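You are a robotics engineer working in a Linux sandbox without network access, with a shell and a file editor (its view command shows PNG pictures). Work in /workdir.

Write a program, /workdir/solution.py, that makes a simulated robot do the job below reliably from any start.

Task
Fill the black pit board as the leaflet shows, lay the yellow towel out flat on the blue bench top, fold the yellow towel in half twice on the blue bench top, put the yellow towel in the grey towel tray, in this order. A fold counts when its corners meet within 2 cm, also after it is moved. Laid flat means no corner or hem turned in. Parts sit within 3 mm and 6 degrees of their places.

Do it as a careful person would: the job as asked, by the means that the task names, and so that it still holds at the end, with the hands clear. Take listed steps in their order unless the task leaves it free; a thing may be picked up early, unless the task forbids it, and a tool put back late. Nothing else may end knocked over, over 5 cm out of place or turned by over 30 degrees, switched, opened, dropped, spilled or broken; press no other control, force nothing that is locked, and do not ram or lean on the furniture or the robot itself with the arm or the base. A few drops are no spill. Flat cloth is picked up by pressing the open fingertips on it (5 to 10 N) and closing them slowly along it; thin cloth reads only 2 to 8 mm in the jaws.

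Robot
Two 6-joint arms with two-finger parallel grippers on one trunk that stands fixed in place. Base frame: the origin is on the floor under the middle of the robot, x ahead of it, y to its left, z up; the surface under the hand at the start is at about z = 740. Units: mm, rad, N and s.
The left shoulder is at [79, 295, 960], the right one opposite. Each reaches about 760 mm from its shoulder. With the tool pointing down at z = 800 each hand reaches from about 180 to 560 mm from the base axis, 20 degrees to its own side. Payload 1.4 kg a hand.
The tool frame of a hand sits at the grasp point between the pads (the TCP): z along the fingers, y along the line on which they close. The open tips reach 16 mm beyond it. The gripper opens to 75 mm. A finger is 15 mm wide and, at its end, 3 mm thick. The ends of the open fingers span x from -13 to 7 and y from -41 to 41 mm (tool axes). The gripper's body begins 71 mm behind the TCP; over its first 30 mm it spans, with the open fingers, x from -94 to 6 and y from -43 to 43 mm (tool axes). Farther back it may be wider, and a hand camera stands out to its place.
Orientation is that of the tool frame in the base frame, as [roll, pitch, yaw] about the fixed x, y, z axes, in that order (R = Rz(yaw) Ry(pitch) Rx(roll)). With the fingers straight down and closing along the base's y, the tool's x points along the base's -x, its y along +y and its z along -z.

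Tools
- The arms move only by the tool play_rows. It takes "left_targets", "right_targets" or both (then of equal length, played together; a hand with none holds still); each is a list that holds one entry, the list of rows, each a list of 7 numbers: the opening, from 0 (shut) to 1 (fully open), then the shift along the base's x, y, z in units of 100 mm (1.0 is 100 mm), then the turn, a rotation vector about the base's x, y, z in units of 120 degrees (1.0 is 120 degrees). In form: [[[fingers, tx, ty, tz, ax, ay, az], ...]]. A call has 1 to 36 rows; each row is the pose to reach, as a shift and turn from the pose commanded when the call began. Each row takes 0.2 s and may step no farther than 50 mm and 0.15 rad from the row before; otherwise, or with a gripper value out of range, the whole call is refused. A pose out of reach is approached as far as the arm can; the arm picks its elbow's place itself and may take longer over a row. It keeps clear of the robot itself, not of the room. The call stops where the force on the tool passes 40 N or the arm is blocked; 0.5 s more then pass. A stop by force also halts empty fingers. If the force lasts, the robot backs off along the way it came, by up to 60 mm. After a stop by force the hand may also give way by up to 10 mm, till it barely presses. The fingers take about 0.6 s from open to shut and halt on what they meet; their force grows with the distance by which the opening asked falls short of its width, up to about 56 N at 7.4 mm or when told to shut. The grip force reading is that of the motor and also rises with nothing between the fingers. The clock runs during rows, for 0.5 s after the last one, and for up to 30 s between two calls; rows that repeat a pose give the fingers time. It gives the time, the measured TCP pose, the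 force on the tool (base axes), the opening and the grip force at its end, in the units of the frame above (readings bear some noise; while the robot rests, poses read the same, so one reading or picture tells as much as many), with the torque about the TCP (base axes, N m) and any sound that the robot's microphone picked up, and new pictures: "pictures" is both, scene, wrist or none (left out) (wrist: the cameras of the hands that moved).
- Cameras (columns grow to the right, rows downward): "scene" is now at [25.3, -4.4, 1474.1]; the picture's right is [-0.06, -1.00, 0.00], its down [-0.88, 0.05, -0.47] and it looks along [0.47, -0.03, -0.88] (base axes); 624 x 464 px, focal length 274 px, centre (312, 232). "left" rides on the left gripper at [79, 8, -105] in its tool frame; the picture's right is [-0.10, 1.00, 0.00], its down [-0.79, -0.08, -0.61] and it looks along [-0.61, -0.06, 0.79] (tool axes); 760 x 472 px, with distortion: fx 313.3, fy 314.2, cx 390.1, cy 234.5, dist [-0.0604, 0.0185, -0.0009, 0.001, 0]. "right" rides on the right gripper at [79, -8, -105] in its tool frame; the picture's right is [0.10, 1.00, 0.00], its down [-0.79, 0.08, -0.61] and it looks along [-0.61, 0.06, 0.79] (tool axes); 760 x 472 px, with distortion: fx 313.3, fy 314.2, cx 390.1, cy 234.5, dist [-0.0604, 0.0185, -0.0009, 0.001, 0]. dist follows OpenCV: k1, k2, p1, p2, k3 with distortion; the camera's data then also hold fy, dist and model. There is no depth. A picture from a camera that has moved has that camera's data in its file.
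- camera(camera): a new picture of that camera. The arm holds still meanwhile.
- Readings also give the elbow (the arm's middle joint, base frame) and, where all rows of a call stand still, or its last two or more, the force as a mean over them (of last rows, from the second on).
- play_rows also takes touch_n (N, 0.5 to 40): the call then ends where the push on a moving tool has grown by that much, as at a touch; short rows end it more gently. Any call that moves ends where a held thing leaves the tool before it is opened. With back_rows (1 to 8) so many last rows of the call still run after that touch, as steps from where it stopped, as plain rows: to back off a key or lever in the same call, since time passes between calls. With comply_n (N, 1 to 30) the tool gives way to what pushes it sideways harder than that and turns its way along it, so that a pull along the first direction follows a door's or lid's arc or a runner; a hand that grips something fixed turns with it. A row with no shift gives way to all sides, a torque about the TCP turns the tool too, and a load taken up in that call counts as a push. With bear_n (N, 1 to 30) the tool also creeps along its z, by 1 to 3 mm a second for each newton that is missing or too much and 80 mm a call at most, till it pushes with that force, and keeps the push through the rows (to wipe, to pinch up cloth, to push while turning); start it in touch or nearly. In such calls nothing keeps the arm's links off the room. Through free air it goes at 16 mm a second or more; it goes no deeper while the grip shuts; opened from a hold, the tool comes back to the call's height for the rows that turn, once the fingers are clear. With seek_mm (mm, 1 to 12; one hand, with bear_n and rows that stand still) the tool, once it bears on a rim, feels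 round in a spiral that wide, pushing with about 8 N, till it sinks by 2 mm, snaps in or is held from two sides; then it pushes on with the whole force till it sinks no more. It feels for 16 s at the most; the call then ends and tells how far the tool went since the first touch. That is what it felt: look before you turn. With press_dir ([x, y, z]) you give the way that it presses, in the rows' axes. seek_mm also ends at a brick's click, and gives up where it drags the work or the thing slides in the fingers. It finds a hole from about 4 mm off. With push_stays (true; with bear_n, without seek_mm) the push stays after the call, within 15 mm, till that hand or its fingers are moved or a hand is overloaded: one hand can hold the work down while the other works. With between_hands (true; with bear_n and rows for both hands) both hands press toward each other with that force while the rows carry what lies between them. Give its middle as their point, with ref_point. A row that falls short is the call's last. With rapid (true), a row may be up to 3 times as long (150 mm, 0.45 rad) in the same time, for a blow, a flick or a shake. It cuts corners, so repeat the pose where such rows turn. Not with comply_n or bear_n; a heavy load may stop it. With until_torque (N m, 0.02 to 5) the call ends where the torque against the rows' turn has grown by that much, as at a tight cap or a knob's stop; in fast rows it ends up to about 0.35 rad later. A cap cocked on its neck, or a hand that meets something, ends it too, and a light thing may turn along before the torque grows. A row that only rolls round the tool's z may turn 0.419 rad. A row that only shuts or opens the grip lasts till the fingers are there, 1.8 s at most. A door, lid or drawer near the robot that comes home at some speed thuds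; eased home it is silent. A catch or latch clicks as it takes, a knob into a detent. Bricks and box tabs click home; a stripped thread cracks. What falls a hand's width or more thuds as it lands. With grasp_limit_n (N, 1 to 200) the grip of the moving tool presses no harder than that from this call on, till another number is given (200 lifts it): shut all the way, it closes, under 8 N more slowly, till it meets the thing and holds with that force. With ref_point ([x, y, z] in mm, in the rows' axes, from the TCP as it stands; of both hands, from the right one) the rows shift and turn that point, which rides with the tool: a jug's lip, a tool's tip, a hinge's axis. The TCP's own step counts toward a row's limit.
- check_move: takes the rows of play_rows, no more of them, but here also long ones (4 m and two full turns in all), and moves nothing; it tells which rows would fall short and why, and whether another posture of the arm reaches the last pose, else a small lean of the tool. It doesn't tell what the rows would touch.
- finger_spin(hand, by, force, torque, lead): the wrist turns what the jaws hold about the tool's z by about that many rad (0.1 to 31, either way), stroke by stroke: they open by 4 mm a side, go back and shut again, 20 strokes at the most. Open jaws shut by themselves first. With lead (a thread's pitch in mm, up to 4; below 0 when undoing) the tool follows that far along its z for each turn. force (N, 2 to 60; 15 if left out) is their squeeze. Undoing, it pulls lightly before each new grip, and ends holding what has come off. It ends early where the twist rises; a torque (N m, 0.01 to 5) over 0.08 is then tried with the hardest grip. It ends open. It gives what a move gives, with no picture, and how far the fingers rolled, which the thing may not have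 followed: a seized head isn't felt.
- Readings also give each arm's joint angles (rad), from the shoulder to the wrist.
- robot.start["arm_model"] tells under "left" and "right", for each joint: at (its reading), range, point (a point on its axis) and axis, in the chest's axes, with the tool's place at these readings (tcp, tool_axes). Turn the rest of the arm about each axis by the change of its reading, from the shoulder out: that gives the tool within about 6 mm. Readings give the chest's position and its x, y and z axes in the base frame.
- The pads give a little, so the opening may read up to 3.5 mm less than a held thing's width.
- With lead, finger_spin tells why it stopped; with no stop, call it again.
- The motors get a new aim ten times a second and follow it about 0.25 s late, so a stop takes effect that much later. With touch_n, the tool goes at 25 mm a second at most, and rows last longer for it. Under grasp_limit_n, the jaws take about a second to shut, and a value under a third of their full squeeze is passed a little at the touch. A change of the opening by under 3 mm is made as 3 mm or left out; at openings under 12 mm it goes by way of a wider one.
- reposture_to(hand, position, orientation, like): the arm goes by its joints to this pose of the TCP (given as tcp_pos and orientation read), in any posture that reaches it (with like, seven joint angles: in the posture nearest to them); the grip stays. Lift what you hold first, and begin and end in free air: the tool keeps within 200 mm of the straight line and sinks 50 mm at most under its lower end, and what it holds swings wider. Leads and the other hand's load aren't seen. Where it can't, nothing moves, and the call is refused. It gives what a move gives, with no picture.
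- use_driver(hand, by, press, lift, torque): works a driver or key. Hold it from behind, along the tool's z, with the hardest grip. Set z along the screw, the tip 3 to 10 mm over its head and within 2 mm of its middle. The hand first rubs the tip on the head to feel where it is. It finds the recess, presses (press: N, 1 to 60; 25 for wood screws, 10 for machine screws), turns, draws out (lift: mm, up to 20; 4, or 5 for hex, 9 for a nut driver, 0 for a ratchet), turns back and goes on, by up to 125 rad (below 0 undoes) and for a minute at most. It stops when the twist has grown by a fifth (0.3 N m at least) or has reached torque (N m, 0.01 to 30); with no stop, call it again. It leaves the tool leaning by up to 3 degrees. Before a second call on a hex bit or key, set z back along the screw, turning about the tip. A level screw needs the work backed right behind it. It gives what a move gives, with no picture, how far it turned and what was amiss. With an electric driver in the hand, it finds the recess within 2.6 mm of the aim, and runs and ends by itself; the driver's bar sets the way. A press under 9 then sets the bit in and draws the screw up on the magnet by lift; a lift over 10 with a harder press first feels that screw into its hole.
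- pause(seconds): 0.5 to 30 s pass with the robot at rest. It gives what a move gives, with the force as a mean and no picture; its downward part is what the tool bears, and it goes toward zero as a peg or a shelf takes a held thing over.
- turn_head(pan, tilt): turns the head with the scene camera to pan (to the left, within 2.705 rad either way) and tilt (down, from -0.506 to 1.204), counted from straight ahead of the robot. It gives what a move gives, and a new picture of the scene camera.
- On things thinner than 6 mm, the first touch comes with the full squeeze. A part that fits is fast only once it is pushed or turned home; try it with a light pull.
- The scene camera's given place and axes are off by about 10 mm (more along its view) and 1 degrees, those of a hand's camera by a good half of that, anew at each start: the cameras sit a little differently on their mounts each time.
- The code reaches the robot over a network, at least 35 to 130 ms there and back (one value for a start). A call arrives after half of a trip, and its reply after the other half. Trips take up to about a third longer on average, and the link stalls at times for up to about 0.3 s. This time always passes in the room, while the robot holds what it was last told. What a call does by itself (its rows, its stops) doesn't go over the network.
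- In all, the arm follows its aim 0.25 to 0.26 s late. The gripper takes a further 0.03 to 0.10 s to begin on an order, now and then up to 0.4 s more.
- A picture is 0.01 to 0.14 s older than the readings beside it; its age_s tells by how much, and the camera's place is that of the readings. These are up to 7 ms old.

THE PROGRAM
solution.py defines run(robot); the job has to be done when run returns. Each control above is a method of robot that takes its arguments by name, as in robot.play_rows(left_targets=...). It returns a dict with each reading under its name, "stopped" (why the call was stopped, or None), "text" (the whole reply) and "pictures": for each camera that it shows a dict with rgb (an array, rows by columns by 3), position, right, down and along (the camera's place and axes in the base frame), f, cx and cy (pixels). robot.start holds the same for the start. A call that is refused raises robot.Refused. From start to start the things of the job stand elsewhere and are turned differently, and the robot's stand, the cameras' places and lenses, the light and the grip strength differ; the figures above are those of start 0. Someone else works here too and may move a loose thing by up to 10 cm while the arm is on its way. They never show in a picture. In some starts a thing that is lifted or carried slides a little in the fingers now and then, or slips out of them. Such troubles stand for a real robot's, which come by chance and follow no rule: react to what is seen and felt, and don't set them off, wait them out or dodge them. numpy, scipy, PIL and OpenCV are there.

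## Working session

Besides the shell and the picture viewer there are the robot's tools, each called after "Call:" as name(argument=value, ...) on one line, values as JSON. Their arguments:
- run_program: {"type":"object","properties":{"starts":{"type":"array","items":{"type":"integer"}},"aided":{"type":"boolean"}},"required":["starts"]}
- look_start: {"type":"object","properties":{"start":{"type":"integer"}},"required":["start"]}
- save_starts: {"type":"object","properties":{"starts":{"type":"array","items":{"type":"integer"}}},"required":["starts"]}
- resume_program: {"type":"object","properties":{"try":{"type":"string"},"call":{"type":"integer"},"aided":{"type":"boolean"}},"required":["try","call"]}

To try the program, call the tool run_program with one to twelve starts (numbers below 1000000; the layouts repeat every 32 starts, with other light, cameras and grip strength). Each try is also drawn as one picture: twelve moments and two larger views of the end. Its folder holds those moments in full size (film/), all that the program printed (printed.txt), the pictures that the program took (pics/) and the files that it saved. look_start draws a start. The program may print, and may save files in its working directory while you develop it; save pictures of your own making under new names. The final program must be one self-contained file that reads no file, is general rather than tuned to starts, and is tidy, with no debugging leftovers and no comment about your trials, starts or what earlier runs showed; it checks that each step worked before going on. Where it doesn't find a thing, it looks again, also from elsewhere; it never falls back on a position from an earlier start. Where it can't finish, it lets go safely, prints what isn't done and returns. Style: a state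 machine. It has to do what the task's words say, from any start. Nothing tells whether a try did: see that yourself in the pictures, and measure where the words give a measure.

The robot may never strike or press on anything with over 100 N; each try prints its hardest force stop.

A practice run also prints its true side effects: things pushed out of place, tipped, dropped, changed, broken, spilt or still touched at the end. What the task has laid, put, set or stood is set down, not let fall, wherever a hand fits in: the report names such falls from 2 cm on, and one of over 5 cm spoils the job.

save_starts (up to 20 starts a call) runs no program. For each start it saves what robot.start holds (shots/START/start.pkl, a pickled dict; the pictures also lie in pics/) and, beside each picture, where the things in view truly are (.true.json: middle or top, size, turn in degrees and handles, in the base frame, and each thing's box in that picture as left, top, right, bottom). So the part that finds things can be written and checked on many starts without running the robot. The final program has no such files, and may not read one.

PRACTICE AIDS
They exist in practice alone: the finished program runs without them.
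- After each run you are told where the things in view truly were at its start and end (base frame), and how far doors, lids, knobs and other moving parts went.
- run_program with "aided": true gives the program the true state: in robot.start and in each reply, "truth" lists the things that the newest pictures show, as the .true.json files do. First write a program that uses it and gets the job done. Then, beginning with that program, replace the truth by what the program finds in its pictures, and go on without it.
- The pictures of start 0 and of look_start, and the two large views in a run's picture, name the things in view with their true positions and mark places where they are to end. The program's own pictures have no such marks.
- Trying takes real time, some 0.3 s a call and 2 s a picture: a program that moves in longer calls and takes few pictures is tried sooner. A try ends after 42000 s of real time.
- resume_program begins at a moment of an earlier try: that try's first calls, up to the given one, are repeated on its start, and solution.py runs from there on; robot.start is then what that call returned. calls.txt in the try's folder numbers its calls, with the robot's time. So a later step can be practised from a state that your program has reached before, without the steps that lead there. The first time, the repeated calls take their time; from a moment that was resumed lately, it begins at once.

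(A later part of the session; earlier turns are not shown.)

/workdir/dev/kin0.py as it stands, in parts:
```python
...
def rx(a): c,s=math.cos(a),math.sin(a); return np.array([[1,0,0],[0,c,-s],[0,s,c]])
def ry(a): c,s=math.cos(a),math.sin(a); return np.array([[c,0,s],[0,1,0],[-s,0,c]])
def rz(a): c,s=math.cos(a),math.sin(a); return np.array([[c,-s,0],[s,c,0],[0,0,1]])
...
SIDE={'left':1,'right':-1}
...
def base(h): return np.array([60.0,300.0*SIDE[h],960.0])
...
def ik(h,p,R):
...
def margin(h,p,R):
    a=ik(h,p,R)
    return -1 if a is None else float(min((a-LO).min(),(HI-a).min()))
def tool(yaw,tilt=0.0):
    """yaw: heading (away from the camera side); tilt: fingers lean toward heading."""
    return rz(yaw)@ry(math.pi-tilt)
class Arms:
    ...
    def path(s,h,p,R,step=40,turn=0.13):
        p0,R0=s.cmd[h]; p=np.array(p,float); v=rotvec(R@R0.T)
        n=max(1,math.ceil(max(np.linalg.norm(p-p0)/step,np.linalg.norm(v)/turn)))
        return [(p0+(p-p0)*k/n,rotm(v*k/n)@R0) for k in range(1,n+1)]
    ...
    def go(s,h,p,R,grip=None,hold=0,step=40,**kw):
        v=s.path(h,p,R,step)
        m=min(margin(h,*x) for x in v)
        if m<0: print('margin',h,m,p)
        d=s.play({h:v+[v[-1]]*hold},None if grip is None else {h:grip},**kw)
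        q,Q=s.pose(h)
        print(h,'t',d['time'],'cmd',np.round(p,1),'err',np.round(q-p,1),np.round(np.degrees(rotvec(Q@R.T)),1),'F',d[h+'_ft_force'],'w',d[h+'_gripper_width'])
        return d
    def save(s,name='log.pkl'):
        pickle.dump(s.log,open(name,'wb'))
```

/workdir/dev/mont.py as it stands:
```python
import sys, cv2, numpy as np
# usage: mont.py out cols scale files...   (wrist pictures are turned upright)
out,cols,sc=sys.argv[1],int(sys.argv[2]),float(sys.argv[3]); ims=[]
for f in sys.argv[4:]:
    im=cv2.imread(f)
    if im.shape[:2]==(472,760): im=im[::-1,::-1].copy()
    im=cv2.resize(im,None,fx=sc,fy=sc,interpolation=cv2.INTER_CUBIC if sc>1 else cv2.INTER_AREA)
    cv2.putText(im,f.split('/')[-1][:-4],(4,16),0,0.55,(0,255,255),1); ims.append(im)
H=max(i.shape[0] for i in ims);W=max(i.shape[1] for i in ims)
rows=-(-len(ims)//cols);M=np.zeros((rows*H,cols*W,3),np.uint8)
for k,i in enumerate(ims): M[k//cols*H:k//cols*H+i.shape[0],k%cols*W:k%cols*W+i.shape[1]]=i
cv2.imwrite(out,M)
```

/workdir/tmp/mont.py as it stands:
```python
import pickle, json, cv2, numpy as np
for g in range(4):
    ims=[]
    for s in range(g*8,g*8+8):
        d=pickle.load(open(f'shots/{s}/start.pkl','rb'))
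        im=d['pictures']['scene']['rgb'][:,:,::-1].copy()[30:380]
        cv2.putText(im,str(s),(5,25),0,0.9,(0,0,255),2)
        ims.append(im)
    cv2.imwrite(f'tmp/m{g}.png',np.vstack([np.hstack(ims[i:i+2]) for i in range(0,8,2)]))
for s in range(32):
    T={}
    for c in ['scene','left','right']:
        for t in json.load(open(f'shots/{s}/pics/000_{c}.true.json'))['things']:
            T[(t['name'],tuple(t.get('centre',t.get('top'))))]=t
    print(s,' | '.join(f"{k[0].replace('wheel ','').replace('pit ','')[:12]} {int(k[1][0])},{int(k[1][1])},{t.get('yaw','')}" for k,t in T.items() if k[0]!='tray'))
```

View /workdir/tmp/a.png

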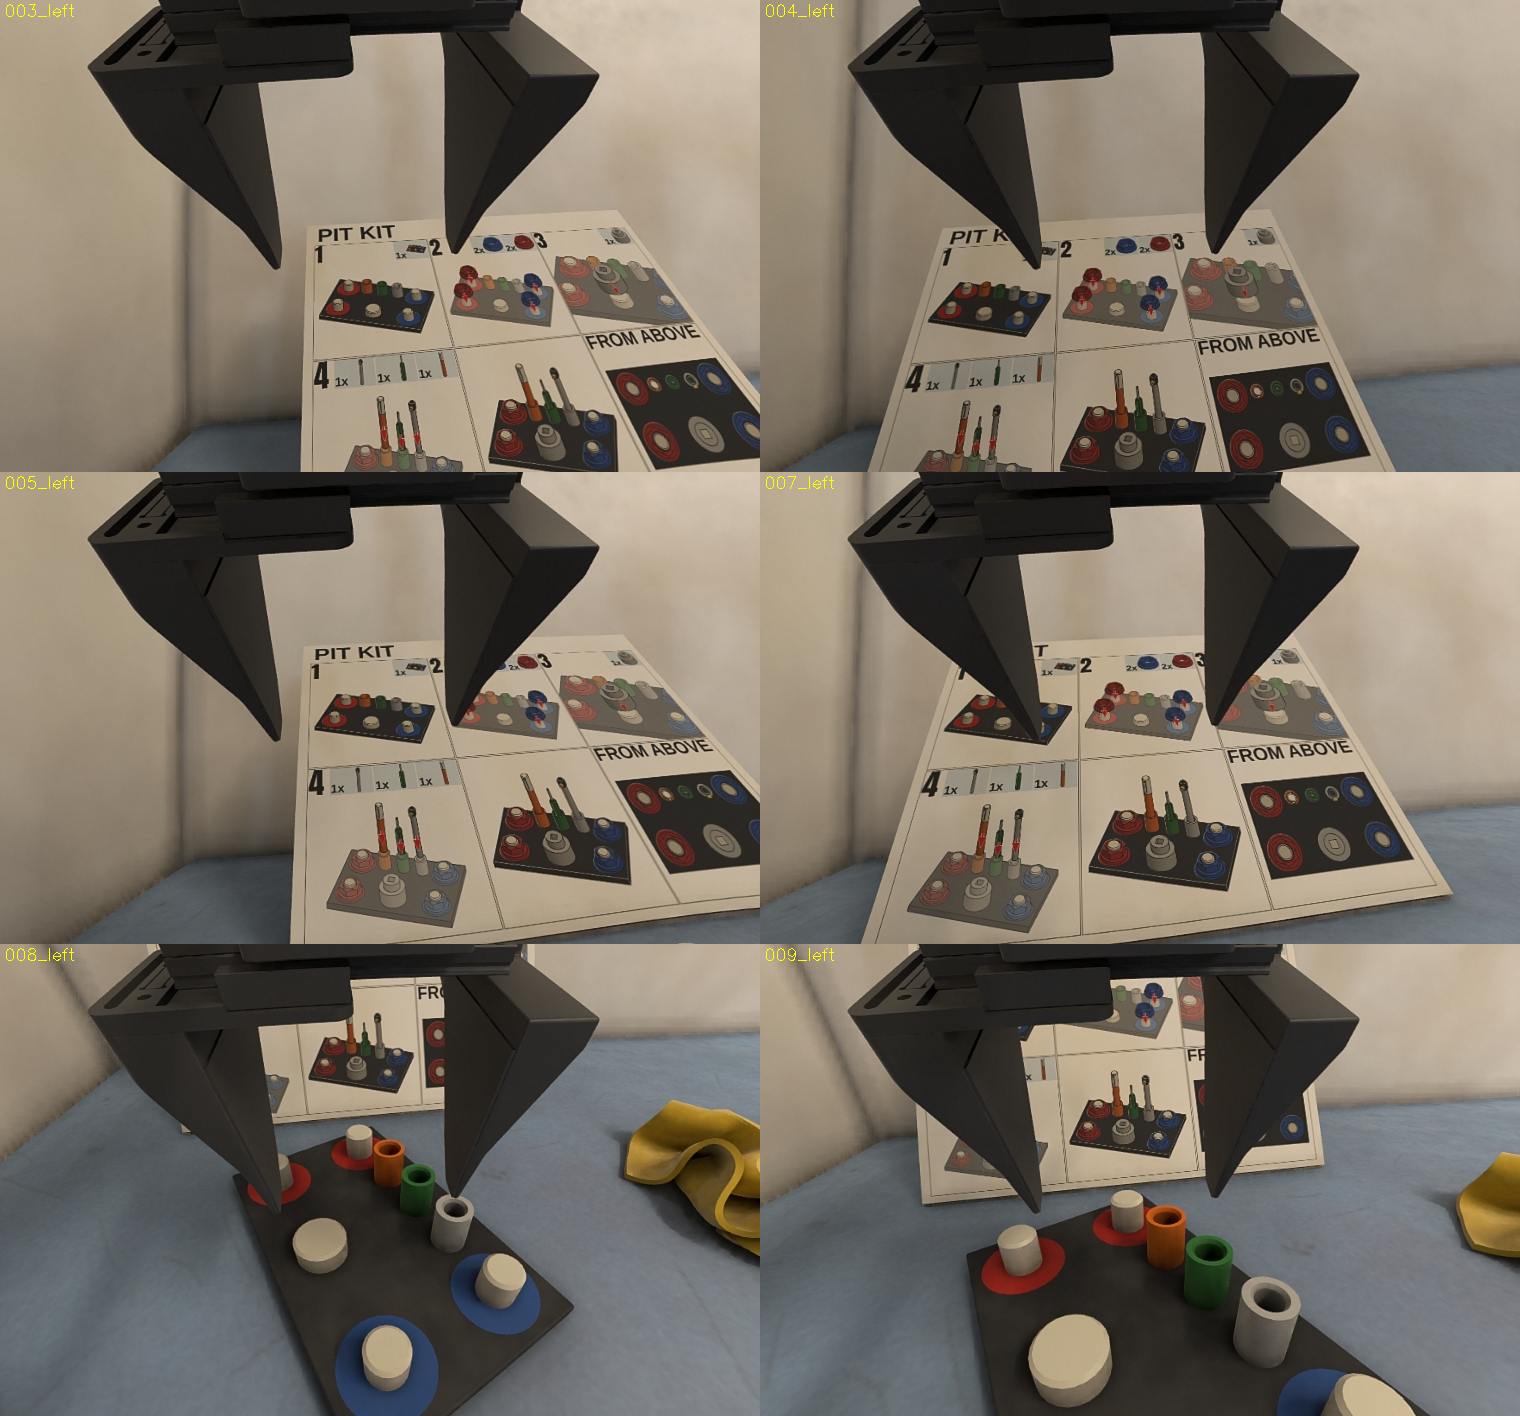

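View /workdir/tmp/b.png

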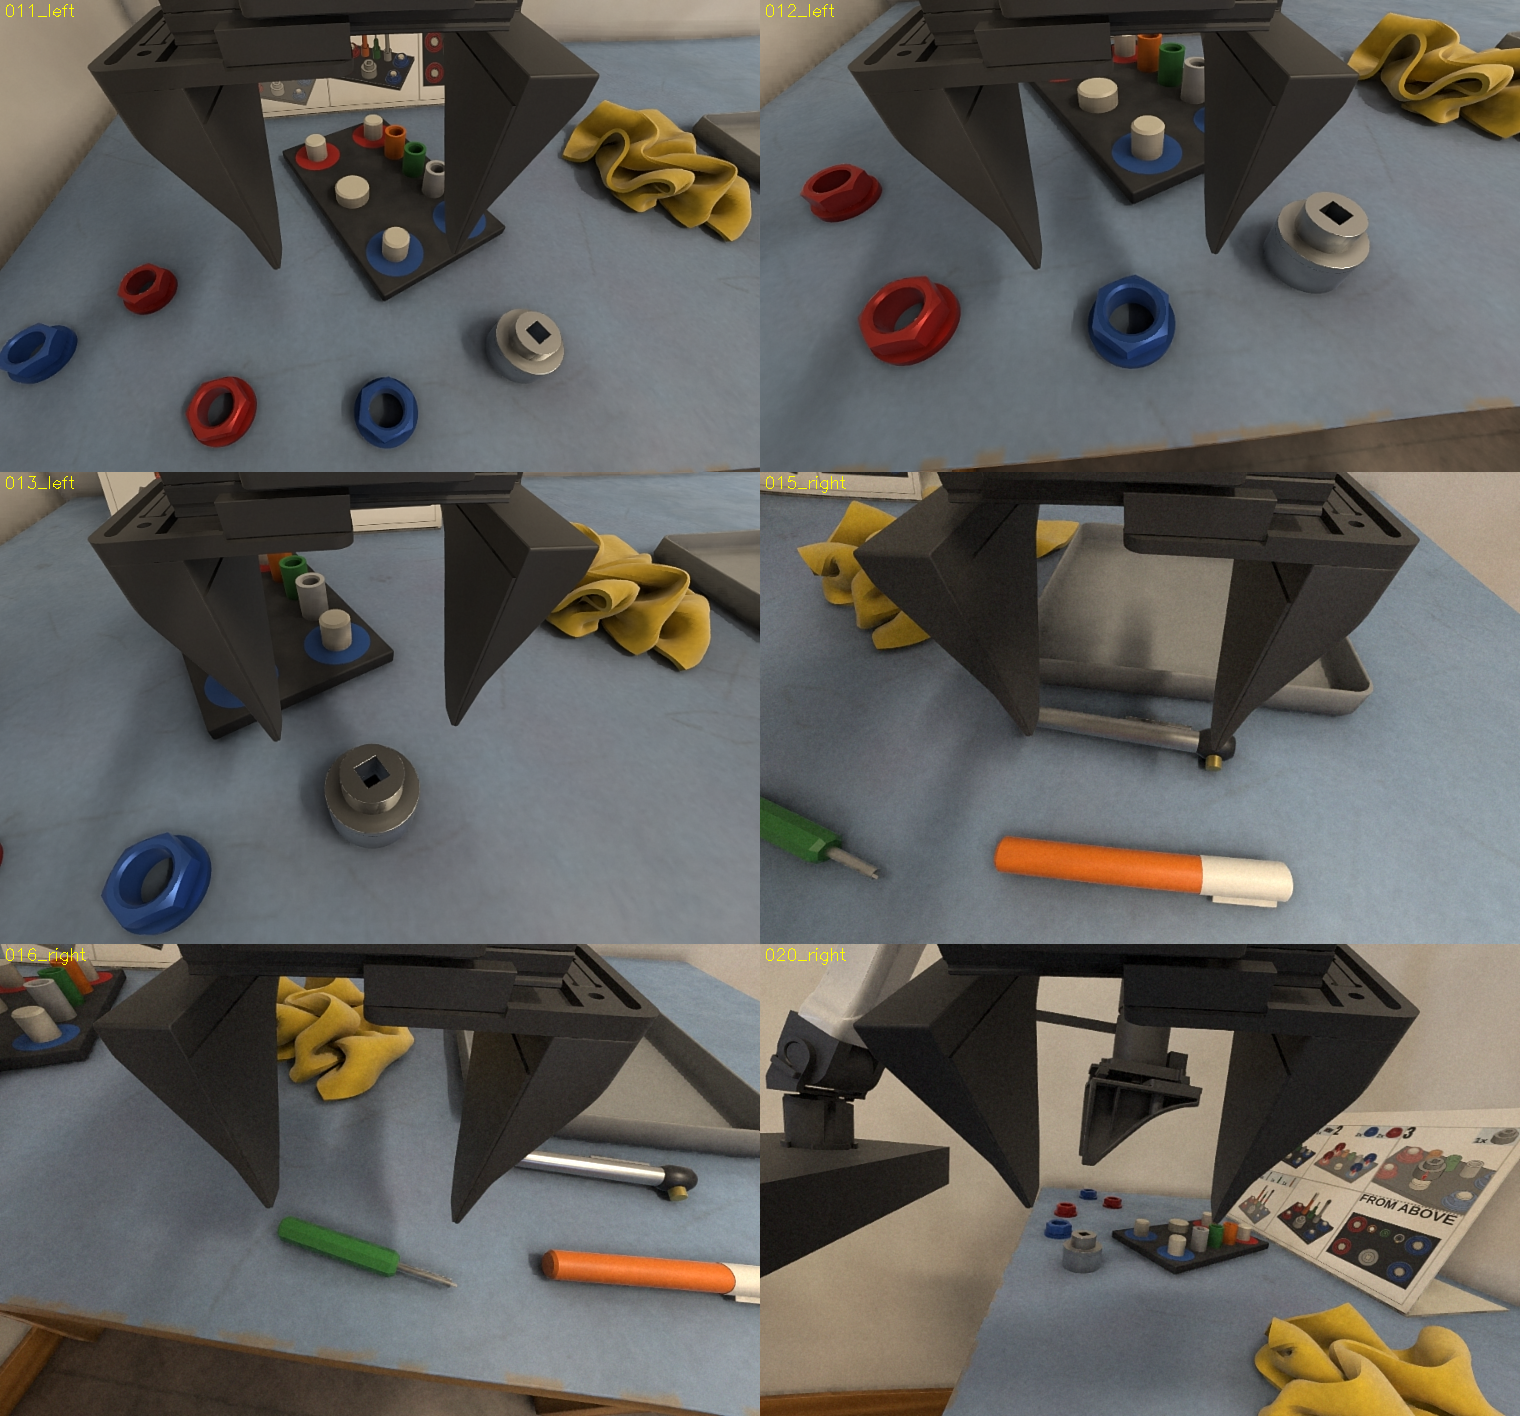

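```bash
cd /workdir; python3 - <<'E'
import cv2,numpy as np
P='runs/004_start1/pics/'
def c(f,x,y,w,h,s): return cv2.resize(cv2.imread(P+f)[::-1,::-1][y:y+h,x:x+w],None,fx=s,fy=s,interpolation=cv2.INTER_CUBIC)
a=c('007_left.png',320,270,380,170,4)
b=np.hstack([c('020_right.png',170,50,304,190,3),c('004_left.png',290,220,152,142,4)[:568][:, :608]]) if 0 else None
b=c('020_right.png',120,50,380,190,4)
cv2.imwrite('tmp/a.png',np.vstack([a,b]))
E
```

```text
(no output)
```

View /workdir/tmp/a.png

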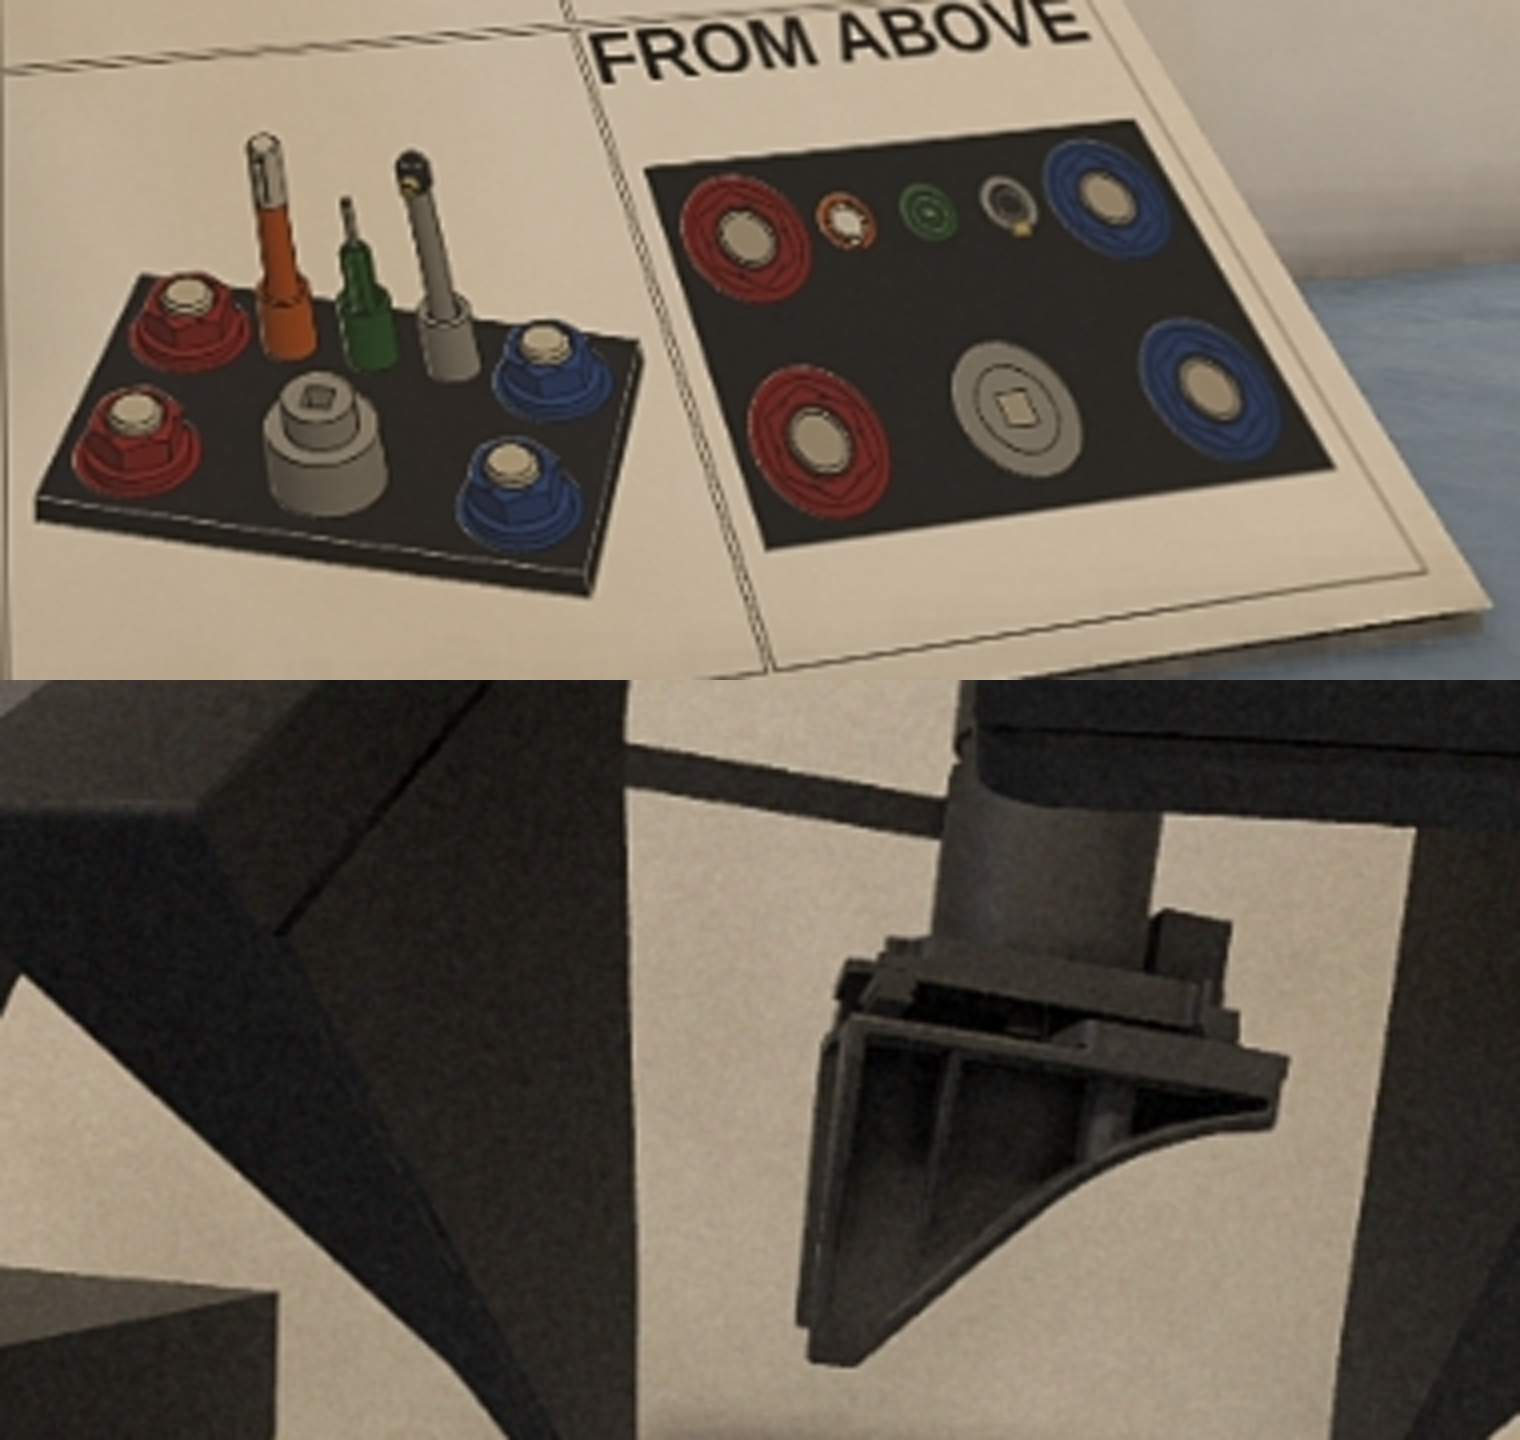

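```bash
cd /workdir
cat > dev/ex2.py <<'E'
D=math.radians
def run(robot):
    import os
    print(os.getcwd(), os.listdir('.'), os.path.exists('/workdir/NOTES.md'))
    A=Arms(robot)
    T={t['name']:t for t in robot.start['truth']}
    b=np.array(T['black pit board']['centre'])
    rng=np.random.default_rng(1)
    park={'left':([150,560,960],tool(D(60))),'right':([150,-560,960],tool(D(-60)))}
    for h,o in (('left','right'),('right','left')):
        A.go(o,*park[o])
        for g in (0,0.5,1):
            A.go(h,[350,150*SIDE[h],900],tool(0),grip=g,hold=5,pictures='wrist')
        az=math.atan2(b[1]-base(h)[1],b[0]-60)
        n=0
        for k in range(5000):
            R=tool(az+D(rng.uniform(-70,70)),D(rng.uniform(-15,35)))@rx(D(rng.uniform(-15,15)))
            view=R@(ry(D(rng.uniform(8,20)))@np.array([-0.61,0,0.79]))
            p=b-view*rng.uniform(210,330)-R@[79,0,-105]
            if p[2]<830 or margin(h,p,R)<0.1 or (p+R@[-94,0,-71])[0]>620 or p[0]>620: continue
            if min(margin(h,*x) for x in A.path(h,p,R))<0.02: continue
            A.go(h,p,R,hold=1,pictures='wrist'); n+=1
            if n==24: break
        A.go(h,[300,250*SIDE[h],930],tool(0))
    A.go('right',*park['right'],pictures='scene')
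    A.save()
E
cat dev/kin0.py dev/ex2.py > solution.py
```

```text
(no output)
```

Call:
run_program(starts=[26,17,2], aided=true)

```text
start 26: the program ran to its end; ended at 136 s after 59 calls; force stops 0; side effects: none; picture: runs/005_start26/film.png
truly, at the start (base frame, mm): black pit board middle [475.0, 30.0, 763.0], turned -107.0 degrees; red wheel nut middle [191.0, 209.0, 750.0], turned -120.0 degrees; red wheel nut middle [285.0, 278.0, 750.0], turned -141.0 degrees; blue wheel nut middle [320.0, 9.0, 750.0], turned 147.0 degrees; blue wheel nut middle [304.0, 134.0, 750.0], turned -111.0 degrees; wheel nut socket middle [220.0, -116.0, 761.0], turned 124.0 degrees; orange paint marker middle [204.0, -518.0, 747.0], turned -15.0 degrees; green valve tool middle [253.0, -291.0, 746.0], turned 173.0 degrees; tyre pressure tester middle [264.0, -534.0, 747.0], turned -8.0 degrees; yellow towel middle [460.0, -240.0, 759.0], its own corners [[381.0, -168.0, 743.0], [345.0, -263.0, 743.0], [600.0, -326.0, 743.0], [471.0, -137.0, 745.0]], 38% lying open; tray top [439.0, -480.0, 744.0], turned -83.0 degrees; grey towel tray middle [439.0, -480.0, 752.0], turned -83.0 degrees
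truly, at the end (base frame, mm): black pit board middle [475.0, 30.0, 763.0], turned -107.0 degrees; red wheel nut middle [191.0, 209.0, 750.0], turned -120.0 degrees; red wheel nut middle [285.0, 278.0, 750.0], turned -141.0 degrees; blue wheel nut middle [320.0, 9.0, 750.0], turned 147.0 degrees; blue wheel nut middle [304.0, 134.0, 750.0], turned -111.0 degrees; wheel nut socket middle [220.0, -116.0, 761.0], turned 124.0 degrees; orange paint marker middle [204.0, -518.0, 747.0], turned -15.0 degrees; green valve tool middle [253.0, -291.0, 746.0], turned 173.0 degrees; tyre pressure tester middle [264.0, -534.0, 747.0], turned -8.0 degrees; yellow towel middle [460.0, -240.0, 759.0], its own corners [[381.0, -168.0, 743.0], [345.0, -263.0, 743.0], [600.0, -326.0, 743.0], [471.0, -137.0, 745.0]], 38% lying open; blue bench top top [498.0, -220.0, 740.0], turned -90.0 degrees; tray top [439.0, -480.0, 744.0], turned -83.0 degrees; grey towel tray middle [439.0, -480.0, 752.0], turned -83.0 degrees
.8] [-0.4 -0.1  0.3] F [-0.7, 0.0, -0.3] w 74.9
right t 84.5 cmd [364.2 -61.7 869.8] err [ 1.8 -1.9 -0.7] [-0.3 -0.2 -0.5] F [0.8, 0.2, -0.3] w 74.9
right t 86.5 cmd [425.6 -57.2 899.7] err [-0.5 -0.2  1.4] [ 0.4 -0.4 -0.2] F [-0.7, -0.3, -0.4] w 74.9
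right t 88.3 cmd [469.3  -7.7 856.6] err [1.4 0.4 2.5] [ 0.7 -0.4  0. ] F [1.3, 0.3, 0.5] w 74.9
right t 91.7 cmd [421.   27.1 887.7] err [ 0.7 -0.7 -2.2] [-0.1 -0.1  0.2] F [0.7, 0.6, 0.4] w 74.9
right t 93.8 cmd [444.6  -8.4 849. ] err [ 0.1 -1.3 -3.3] [-0.2 -0.1 -0.2] F [1.4, 1.1, 0.2] w 74.9
right t 95.6 cmd [413.1  12.9 876.3] err [ 0.6 -0.9  2.3] [ 0.3 -0.4 -0. ] F [-0.6, -0.7, -1.0] w 74.9
right t 98.6 cmd [480.8 -19.1 835.5] err [ 1.1 -0.2  1.4] [ 0.4 -0.5  0. ] F [0.7, 0.1, 0.2] w 74.9
right t 102.8 cmd [420.7  31.1 836. ] err [ 0.3 -0.8 -2.4] [-0.5  0.   0.2] F [0.9, 0.2, -0.6] w 74.9
right t 104.5 cmd [418.   41.6 864.3] err [ 2.  -1.1  1.9] [ 0.4 -0.6 -0.1] F [-3.9, -2.2, 0.6] w 74.9
right t 105.9 cmd [395.3  17.8 879.1] err [ 1.5  0.3 -2.2] [-0.5 -0.2  0.2] F [0.7, 0.3, -0.4] w 74.9
right t 108.1 cmd [409.9 -23.1 916.3] err [ 0.6 -0.1  1.8] [ 0.1 -0.7  0. ] F [-1.3, 0.2, 0.1] w 74.9
right t 110.1 cmd [404.4  21.7 839.6] err [ 2.  -1.8 -0.7] [-0.1 -0.1 -0.3] F [1.1, 1.7, -0.2] w 74.9
right t 111.7 cmd [406.7 -21.2 884.3] err [-0.  -0.4 -3.4] [-0.2 -0.1 -0.2] F [0.2, 1.0, -1.1] w 74.9
right t 113.4 cmd [416.4  30.4 864.4] err [-0.1 -1.3  2.1] [ 0.2 -0.3  0.3] F [-0.3, -0.8, 0.3] w 74.9
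right t 115.0 cmd [ 4.464e+02 -7.000e-01  8.974e+02] err [ 1.2 -0.5  2.8] [ 0.6 -1.  -0.3] F [0.0, 0.4, 0.6] w 74.9
right t 116.5 cmd [400.9  14.3 852.5] err [ 0.3 -1.3 -2.1] [-0.3 -0.1 -0.1] F [0.7, 0.3, 0.2] w 74.9
right t 119.7 cmd [488.1 -99.9 867.8] err [ 1.2 -0.4  1.2] [ 0.5 -0.5 -0.3] F [-1.2, 0.9, 0.0] w 74.9
right t 123.5 cmd [426.5  43.4 848. ] err [ 0.9 -1.   1.5] [ 0.1 -0.2  0.2] F [-0.6, -1.3, 0.2] w 74.9
right t 125.9 cmd [424.6 -52.6 847.2] err [ 0.1  0.1 -0.7] [ 0.1 -0.2 -0. ] F [0.5, 0.1, -0.9] w 74.9
right t 128.5 cmd [385.4  55.7 901.3] err [ 0.3 -0.1  0.8] [ 0.1 -0.4  0.3] F [-2.6, -3.1, -1.3] w 74.9
right t 130.1 cmd [402.2  17.7 865.7] err [-0.4  0.6 -2.7] [-0.3 -0.1 -0.2] F [0.2, -0.2, 0.0] w 74.9
right t 131.8 cmd [417.5  32.2 844.9] err [ 1.1 -0.3  2.4] [ 0.5 -0.3 -0.1] F [-0.3, -0.9, 0.0] w 74.9
right t 134.0 cmd [ 300 -250  930] err [ 2.5 -0.7 -0.1] [-0.4 -0.4 -0. ] F [2.2, 0.1, -0.5] w 74.9
right t 136.4 cmd [ 150 -560  960] err [ 0.4  0.5 -0.7] [-0.5 -0.1  0.2] F [-0.2, 1.4, -0.6] w 74.9

start 17: the program ran to its end; ended at 129 s after 59 calls; force stops 0; side effects: none; picture: runs/005_start17/film.png
truly, at the start (base frame, mm): black pit board middle [507.0, 109.0, 763.0], turned 3.0 degrees; red wheel nut middle [326.0, 238.0, 750.0], turned 133.0 degrees; red wheel nut middle [328.0, 12.0, 750.0], turned -68.0 degrees; blue wheel nut middle [334.0, -112.0, 750.0], turned -51.0 degrees; blue wheel nut middle [395.0, 375.0, 750.0], turned 125.0 degrees; wheel nut socket middle [560.0, 280.0, 761.0], turned -158.0 degrees; orange paint marker middle [282.0, -423.0, 747.0], turned -1.0 degrees; green valve tool middle [228.0, -272.0, 746.0], turned 172.0 degrees; tyre pressure tester middle [324.0, -363.0, 747.0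], turned -6.0 degrees; yellow towel middle [465.0, -149.0, 758.0], its own corners [[336.0, -80.0, 743.0], [371.0, -188.0, 744.0], [610.0, -218.0, 743.0], [485.0, -59.0, 752.0]], 35% lying open; blue bench top top [548.0, -120.0, 740.0], turned -90.0 degrees; tray top [505.0, -389.0, 744.0], turned -101.0 degrees; grey towel tray middle [505.0, -389.0, 752.0], turned -101.0 degrees
truly, at the end (base frame, mm): black pit board middle [507.0, 109.0, 763.0], turned 3.0 degrees; red wheel nut middle [326.0, 238.0, 750.0], turned 133.0 degrees; red wheel nut middle [328.0, 12.0, 750.0], turned -68.0 degrees; blue wheel nut middle [334.0, -112.0, 750.0], turned -51.0 degrees; blue wheel nut middle [395.0, 375.0, 750.0], turned 125.0 degrees; wheel nut socket middle [560.0, 280.0, 761.0], turned -158.0 degrees; orange paint marker middle [282.0, -423.0, 747.0], turned -1.0 degrees; green valve tool middle [228.0, -272.0, 746.0], turned 172.0 degrees; tyre pressure tester middle [324.0, -363.0, 747.0], turned -6.0 degrees; yellow towel middle [465.0, -149.0, 758.0], its own corners [[336.0, -80.0, 743.0], [371.0, -188.0, 744.0], [610.0, -218.0, 743.0], [485.0, -59.0, 752.0]], 35% lying open; blue bench top top [548.0, -120.0, 740.0], turned -90.0 degrees; tray top [505.0, -389.0, 744.0], turned -101.0 degrees; grey towel tray middle [505.0, -389.0, 752.0], turned -101.0 degrees
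t t 82.4 cmd [463.7  18.6 899.7] err [0.1 2.3 3.2] [ 0.3 -0.5 -0.5] F [-1.5, -2.4, -0.5] w 75.0
right t 84.1 cmd [479.3  68.6 849. ] err [ 1.1 -0.1  1.8] [ 0.1 -0.  -0.3] F [-0.5, -0.7, 0.7] w 75.0
right t 86.9 cmd [452.8 106.4 836. ] err [1.6 0.9 4. ] [ 0.4 -0.5 -0.2] F [-1.1, -0.6, -0.7] w 75.0
right t 88.3 cmd [428.3  91.3 879.1] err [1.7 0.7 1.9] [ 0.1 -0.  -0.3] F [-2.2, -0.4, -0.3] w 75.0
right t 89.8 cmd [437.1  95.8 839.6] err [ 2.3  3.  -0.6] [ 0.1  0.3 -0.5] F [2.6, 2.0, -0.2] w 75.0
right t 91.4 cmd [442.4  53.2 884.3] err [1.7 3.5 5.2] [ 0.4 -0.8 -0.4] F [-0.6, 0.3, 0.3] w 75.0
right t 93.0 cmd [448.5 105.4 864.4] err [0.8 0.8 3.1] [ 0.2 -0.1  0.1] F [-2.7, -2.5, -0.4] w 75.0
right t 94.2 cmd [434.2  88.2 852.5] err [-0.2  2.  -2.2] [-0.4  0.2 -0.1] F [0.9, 0.7, -0.6] w 75.0
right t 97.5 cmd [529.  -19.7 867.8] err [3.2 2.9 8.5] [ 0.4 -1.4 -0.3] F [-4.3, -1.9, 0.3] w 75.0
right t 99.7 cmd [462.4  23.1 847.2] err [5.6 4.5 3. ] [ 0.7 -0.6  0.1] F [1.3, 0.5, 1.1] w 75.0
right t 102.1 cmd [435.2  91.7 865.7] err [1.5 0.6 2.6] [ 0.2 -0.2 -0.1] F [-1.1, -0.6, -0.6] w 75.0
right t 105.0 cmd [449.5   5.2 889.6] err [ 0.8  2.3 -1.1] [-0.2  0.1 -0. ] F [0.7, 0.3, 0.4] w 75.0
right t 107.0 cmd [409.4  38.1 894.1] err [ 0.9 -0.1 -1.5] [-0.1  0.1 -0. ] F [0.8, 0.1, 0.1] w 75.0
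right t 108.4 cmd [430.   49.  866.1] err [ 0.1 -0.2  1.9] [ 0.4  0.  -0.5] F [-1.0, -0.5, 0.5] w 75.0
right t 109.8 cmd [447.   26.7 870.4] err [2.2 1.8 4.3] [ 0.2 -0.5 -0.2] F [-0.8, -0.4, 0.5] w 75.0
right t 112.3 cmd [503.8 -43.8 856.7] err [1.1 1.9 3. ] [ 0.1 -0.3 -0.3] F [-1.4, 0.2, -0.1] w 75.0
right t 113.5 cmd [514.   -2.9 894.3] err [1.  0.2 8.3] [ 0.8 -1.2 -0.3] F [-3.8, -2.4, -1.7] w 75.0
right t 115.8 cmd [472.4  63.4 837.9] err [0.8 0.8 2.2] [-0.  -0.  -0.2] F [-0.6, -1.5, 0.3] w 75.0
right t 117.2 cmd [401.4  26.  905.1] err [5.1 3.6 5.4] [ 0.3 -0.5 -0.1] F [0.2, 1.5, 1.1] w 75.0
right t 118.6 cmd [446.7  67.9 870. ] err [-0.5  1.2 -0.4] [-0.2  0.2  0. ] F [-3.2, -2.0, -0.8] w 75.0
right t 120.5 cmd [402.9  39.5 920.5] err [ 1.   2.2 -0.9] [-0.1  0.2 -0.5] F [1.5, 1.2, 0.8] w 75.0
right t 122.5 cmd [494.7  -9.6 857.2] err [0.4 0.9 2.5] [ 0.1 -0.3 -0.4] F [-0.9, 0.1, 0.0] w 75.0
right t 124.3 cmd [411.1  14.2 881.7] err [ 1.   1.5 -2.7] [-0.2  0.4 -0.2] F [0.7, 0.1, -0.7] w 75.0
right t 126.8 cmd [ 300 -250  930] err [1.4 1.4 1. ] [-0.2 -0.1  0.3] F [1.2, 0.5, 0.5] w 75.0
right t 129.2 cmd [ 150 -560  960] err [-0.5  3.3  1.7] [-0.1  0.2 -0.3] F [-0.3, 3.0, -0.6] w 75.0

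start 2: the program ran to its end; ended at 132 s after 59 calls; force stops 1, the hardest at 60 N; side effects: none; picture: runs/005_start2/film.png
truly, at the start (base frame, mm): black pit board middle [487.0, 112.0, 763.0], turned -71.0 degrees; red wheel nut middle [311.0, 135.0, 750.0], turned -105.0 degrees; red wheel nut middle [321.0, -8.0, 750.0], turned 18.0 degrees; blue wheel nut middle [368.0, -87.0, 750.0], turned -165.0 degrees; blue wheel nut middle [315.0, 250.0, 750.0], turned 164.0 degrees; wheel nut socket middle [339.0, 414.0, 761.0], turned 81.0 degrees; orange paint marker middle [272.0, -464.0, 747.0], turned -36.0 degrees; green valve tool middle [252.0, -153.0, 746.0], turned 140.0 degrees; tyre pressure tester middle [360.0, -363.0, 747.0], turned -11.0 degrees; yellow towel middle [558.0, -171.0, 759.0], its own corners [[541.0, -108.0, 743.0], [437.0, -165.0, 743.0], [667.0, -301.0, 743.0], [614.0, -85.0, 744.0]], 37% lying open; blue bench top top [548.0, -120.0, 740.0], turned -90.0 degrees; tray top [550.0, -452.0, 744.0], turned -114.0 degrees; grey towel tray middle [550.0, -452.0, 752.0], turned -114.0 degrees
truly, at the end (base frame, mm): black pit board middle [487.0, 112.0, 763.0], turned -71.0 degrees; red wheel nut middle [311.0, 135.0, 750.0], turned -105.0 degrees; red wheel nut middle [321.0, -8.0, 750.0], turned 18.0 degrees; blue wheel nut middle [368.0, -87.0, 750.0], turned -165.0 degrees; blue wheel nut middle [315.0, 250.0, 750.0], turned 164.0 degrees; wheel nut socket middle [339.0, 414.0, 761.0], turned 81.0 degrees; orange paint marker middle [272.0, -464.0, 747.0], turned -36.0 degrees; green valve tool middle [252.0, -153.0, 746.0], turned 140.0 degrees; tyre pressure tester middle [360.0, -363.0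, 747.0], turned -11.0 degrees; yellow towel middle [558.0, -171.0, 759.0], its own corners [[541.0, -108.0, 743.0], [437.0, -165.0, 743.0], [667.0, -301.0, 743.0], [614.0, -85.0, 744.0]], 37% lying open; blue bench top top [548.0, -120.0, 740.0], turned -90.0 degrees; tray top [550.0, -452.0, 744.0], turned -114.0 degrees
 [ 0.1 -0.2 -0.2] F [-3.8, -2.9, -1.3] w 75.1
right t 85.5 cmd [385.5  10.2 869.8] err [3.5 3.4 3. ] [ 0.4 -0.6  0.2] F [2.7, 1.8, -0.1] w 75.1
right t 87.5 cmd [446.2  20.5 899.7] err [ 1.1 -0.1  1.1] [ 0.2 -0.1 -0.2] F [0.7, 1.6, -0.1] w 75.1
right t 89.1 cmd [460.4  70.9 849. ] err [ 2.  -1.4  3.1] [ 0.1 -0.3  0.1] F [-1.0, -0.8, -0.3] w 75.1
right t 91.9 cmd [432.8 107.9 836. ] err [ 1.7 -1.1  1.6] [ 0.3 -0.3  0.1] F [-3.1, -2.8, -0.8] w 75.1
right t 93.3 cmd [408.8  92.2 879.1] err [ 2.  -2.6 -3.9] [-0.3  0.1 -0.2] F [0.5, 0.8, 0.7] w 75.1
right t 94.7 cmd [417.5  97.  839.6] err [ 1.4 -3.1 -3.4] [-0.2  0.2 -0.1] F [0.8, 0.5, 0.1] w 75.1
right t 96.3 cmd [423.9  54.5 884.3] err [1.  0.6 1.7] [ 0.4 -0.6 -0.4] F [-0.8, 1.3, -0.1] w 75.1
right t 97.9 cmd [428.6 106.8 864.4] err [-1.2 -2.1  1.2] [-0.1  0.1 -0.1] F [0.1, 0.3, -0.4] w 75.1
right t 99.1 cmd [414.7  89.3 852.5] err [ 0.2 -0.5 -5.2] [-0.5  0.2  0. ] F [0.1, 0.6, -0.8] w 75.1
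right t 102.3 cmd [512.4 -16.1 867.8] err [-0.5 -0.7 -2.4] [-0.2  0.3 -0.2] F [-0.9, 0.3, -0.1] w 75.1
right t 106.1 cmd [437.4 120.7 848. ] err [ 1.  -1.   5.1] [ 0.4 -0.1  0. ] F [-2.5, -3.6, -0.3] w 75.1
right t 108.5 cmd [444.7  24.9 847.2] err [ 1.4 -0.6 -1.2] [ 0.2  0.1 -0.2] F [-0.5, 0.0, -1.0] w 75.1
right t 110.9 cmd [415.7  92.8 865.7] err [ 2.1 -0.9  1.9] [ 0.2 -0.3  0.2] F [-0.4, 0.1, 0.4] w 75.1
right t 113.7 cmd [432.3   6.7 889.6] err [ 2.8 -0.5 -2.6] [-0.1  0.1 -0.2] F [-0.1, 0.3, 0.0] w 75.1
right t 115.8 cmd [391.3  38.6 894.1] err [ 1.4 -1.5 -2.5] [-0.3  0.  -0. ] F [-0.4, -0.1, 0.1] w 75.1
right t 117.2 cmd [411.6  50.  866.1] err [ 1.6 -0.9  1.3] [ 0.2 -0.2 -0.2] F [-0.8, -0.5, 0.3] w 75.1
right t 118.6 cmd [429.2  28.1 870.4] err [ 2.5 -0.4  1.7] [ 0.3 -0.6  0. ] F [-0.9, -0.2, -0.8] w 75.1
right t 120.1 cmd [419.3  64.4 906.7] err [ 2.3 -2.6 -2.1] [ 0.   0.  -0.1] F [-3.1, -3.2, -0.4] w 75.1
right t 122.9 cmd [487.8 -40.8 856.7] err [2.8 0.1 3.8] [ 0.3 -0.6 -0.1] F [-0.9, -0.1, 0.3] w 75.1
right t 124.1 cmd [4.970e+02 3.000e-01 8.943e+02] err [ 1.2 -1.3 -2.8] [-0.   0.5  0.1] F [-2.4, -1.2, -1.4] w 75.1
right t 126.3 cmd [453.6  65.5 837.9] err [ 1.6 -0.1  3.3] [ 0.2 -0.4  0. ] F [0.0, -0.3, -0.4] w 75.1
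right t 127.7 cmd [383.7  26.2 905.1] err [ 1.5 -1.2 -3.4] [-0.3  0.3  0.1] F [-1.0, 1.2, 1.1] w 75.1
right t 129.9 cmd [ 300 -250  930] err [ 2.2  0.1 -1.5] [-0.1 -0.2 -0.1] F [1.8, 0.3, -0.2] w 75.1
right t 132.3 cmd [ 150 -560  960] err [-0.2 -0.1  1. ] [-0.5 -0.2 -0. ] F [-0.7, 1.7, -0.8] w 75.1
```

```bash
cd /workdir; head -1 runs/005_start2/printed.txt; grep -n -B3 -A28 STOP runs/005_start2/printed.txt | cut -c1-330 | head -50; ls -la runs/005_start2 | head -20
```

```text
/workdir/runs/005_start2 ['.link', 'solution.py', 'printed.txt', 'pics'] True
28-left t 63.7 cmd [467.9  98.2 854.4] err [1.1 1.8 1. ] [-0.2 -0.1  0. ] F [2.3, -0.9, -0.9] w 75.1
29-left t 66.1 cmd [453.1 131.1 864.1] err [ 0.3 -0.6  1.4] [ 0.2 -0.3  0.3] F [0.2, -0.4, -1.0] w 75.1
30-left t 67.9 cmd [300 250 930] err [ 1.8 -1.5  0.3] [ 0.2 -0.  -0.5] F [0.7, 0.4, -0.9] w 75.1
31:STOP time: 69.9
32-left_tcp_pos: [203.6, 443.4, 947.8]
33-left_orientation: [3.129, -0.003, -2.496]
34-left_ft_force: [1.6, 0.6, 0.1]
35-left_torque: [0.0, 0.0, 0.01]
36-left_gripper_width: 75.1
37-left_finger_force: 0.0
38-left_joint angles: [-0.752, -0.086, 0.0, 2.037, 1.192, 1.583, -0.106]
39-left_elbow: [58.0, 297.9, 1223.0]
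40-right_tcp_pos: [151.2, -560.7, 960.2]
41-right_orientation: [-3.14, 0.004, 2.093]
42-right_ft_force: [-0.5, 0.0, -0.3]
43-right_torque: [-0.04, 0.0, 0.0]
44-right_gripper_width: 75.1
45-right_finger_force: 0.0
46-right_joint angles: [-1.208, 0.18, 0.0, 1.707, 1.251, 1.573, -0.159]
47-right_elbow: [84.0, -363.0, 1220.0]
48-left joints allow a turn about the tool's z of: [2.094, -2.269]
49-the left forearm leant on something, up to 8 N
50-chest position: [-0.0, 0.1, 959.8]
51-chest axes: [[1.0, 0.0, 0.0], [0.0, 1.0, 0.0], [0.0, 0.0, 1.0]]
52-head pan, tilt: [-0.03, 1.065]
53-stops so far: 1, the hardest at 60 N
54-stopped in row 8 (left hand): the force on the tool passed its limit at 60 N (the readings are from after the stop); the commanded pose is now the measured one
55-left t 69.9 cmd [150 560 960] err [  53.6 -116.6  -12.2] [  0.4   0.7 -23. ] F [1.6, 0.6, 0.1] w 75.1
56-right t 73.9 cmd [ 350 -150  900] err [ 2.4 -0.8  1.1] [ 0.1 -0.2 -0.2] F [0.6, -0.3, -0.3] w 0.0
57-right t 75.9 cmd [ 350 -150  900] err [ 2.8 -0.6  0.9] [ 0.1 -0.3 -0.2] F [0.3, 0.4, 0.2] w 38.0
58-right t 78.1 cmd [ 350 -150  900] err [ 1.6 -1.4  0.5] [ 0.1 -0.1 -0.2] F [0.8, 0.1, -0.5] w 75.1
59-right t 80.3 cmd [421.5  97.8 842. ] err [0.7 0.6 2.7] [ 0.2 -0.1 -0. ] F [-1.1, -1.6, -0.5] w 75.1
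total 59084
drwxr-xr-x 4 agent agent     4096 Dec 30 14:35 .
drwxr-xr-x 7 agent agent     4096 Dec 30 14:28 ..
-rw-r--r-- 1 agent agent     1182 Jan  1  1970 calls.txt
drwxr-xr-x 2 agent agent     4096 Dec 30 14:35 film
-rw-r--r-- 1 agent agent  1201035 Jan  1  1970 film.png
-rw-r--r-- 1 agent agent 59254545 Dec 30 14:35 log.pkl
drwxr-xr-x 2 agent agent     4096 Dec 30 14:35 pics
-rw-r--r-- 1 agent agent     7033 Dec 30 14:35 printed.txt
-rw-r--r-- 1 agent agent     4740 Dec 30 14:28 solution.py
```

```bash
cd /workdir; ls runs/005_start2/film; python3 dev/mont.py tmp/a.png 2 1 $(ls runs/005_start2/pics/*scene.png | tail -1) $(ls runs/005_start26/pics/*scene.png | tail -1) $(ls runs/005_start17/pics/*scene.png | tail -1) $(ls runs/005_start26/film/*| sed -n 7p)
```

```text
00_0s.png
01_12s.png
02_24s.png
03_36s.png
04_48s.png
05_61s.png
06_74s.png
07_85s.png
08_98s.png
09_114s.png
10_128s.png
11_132s.png
```

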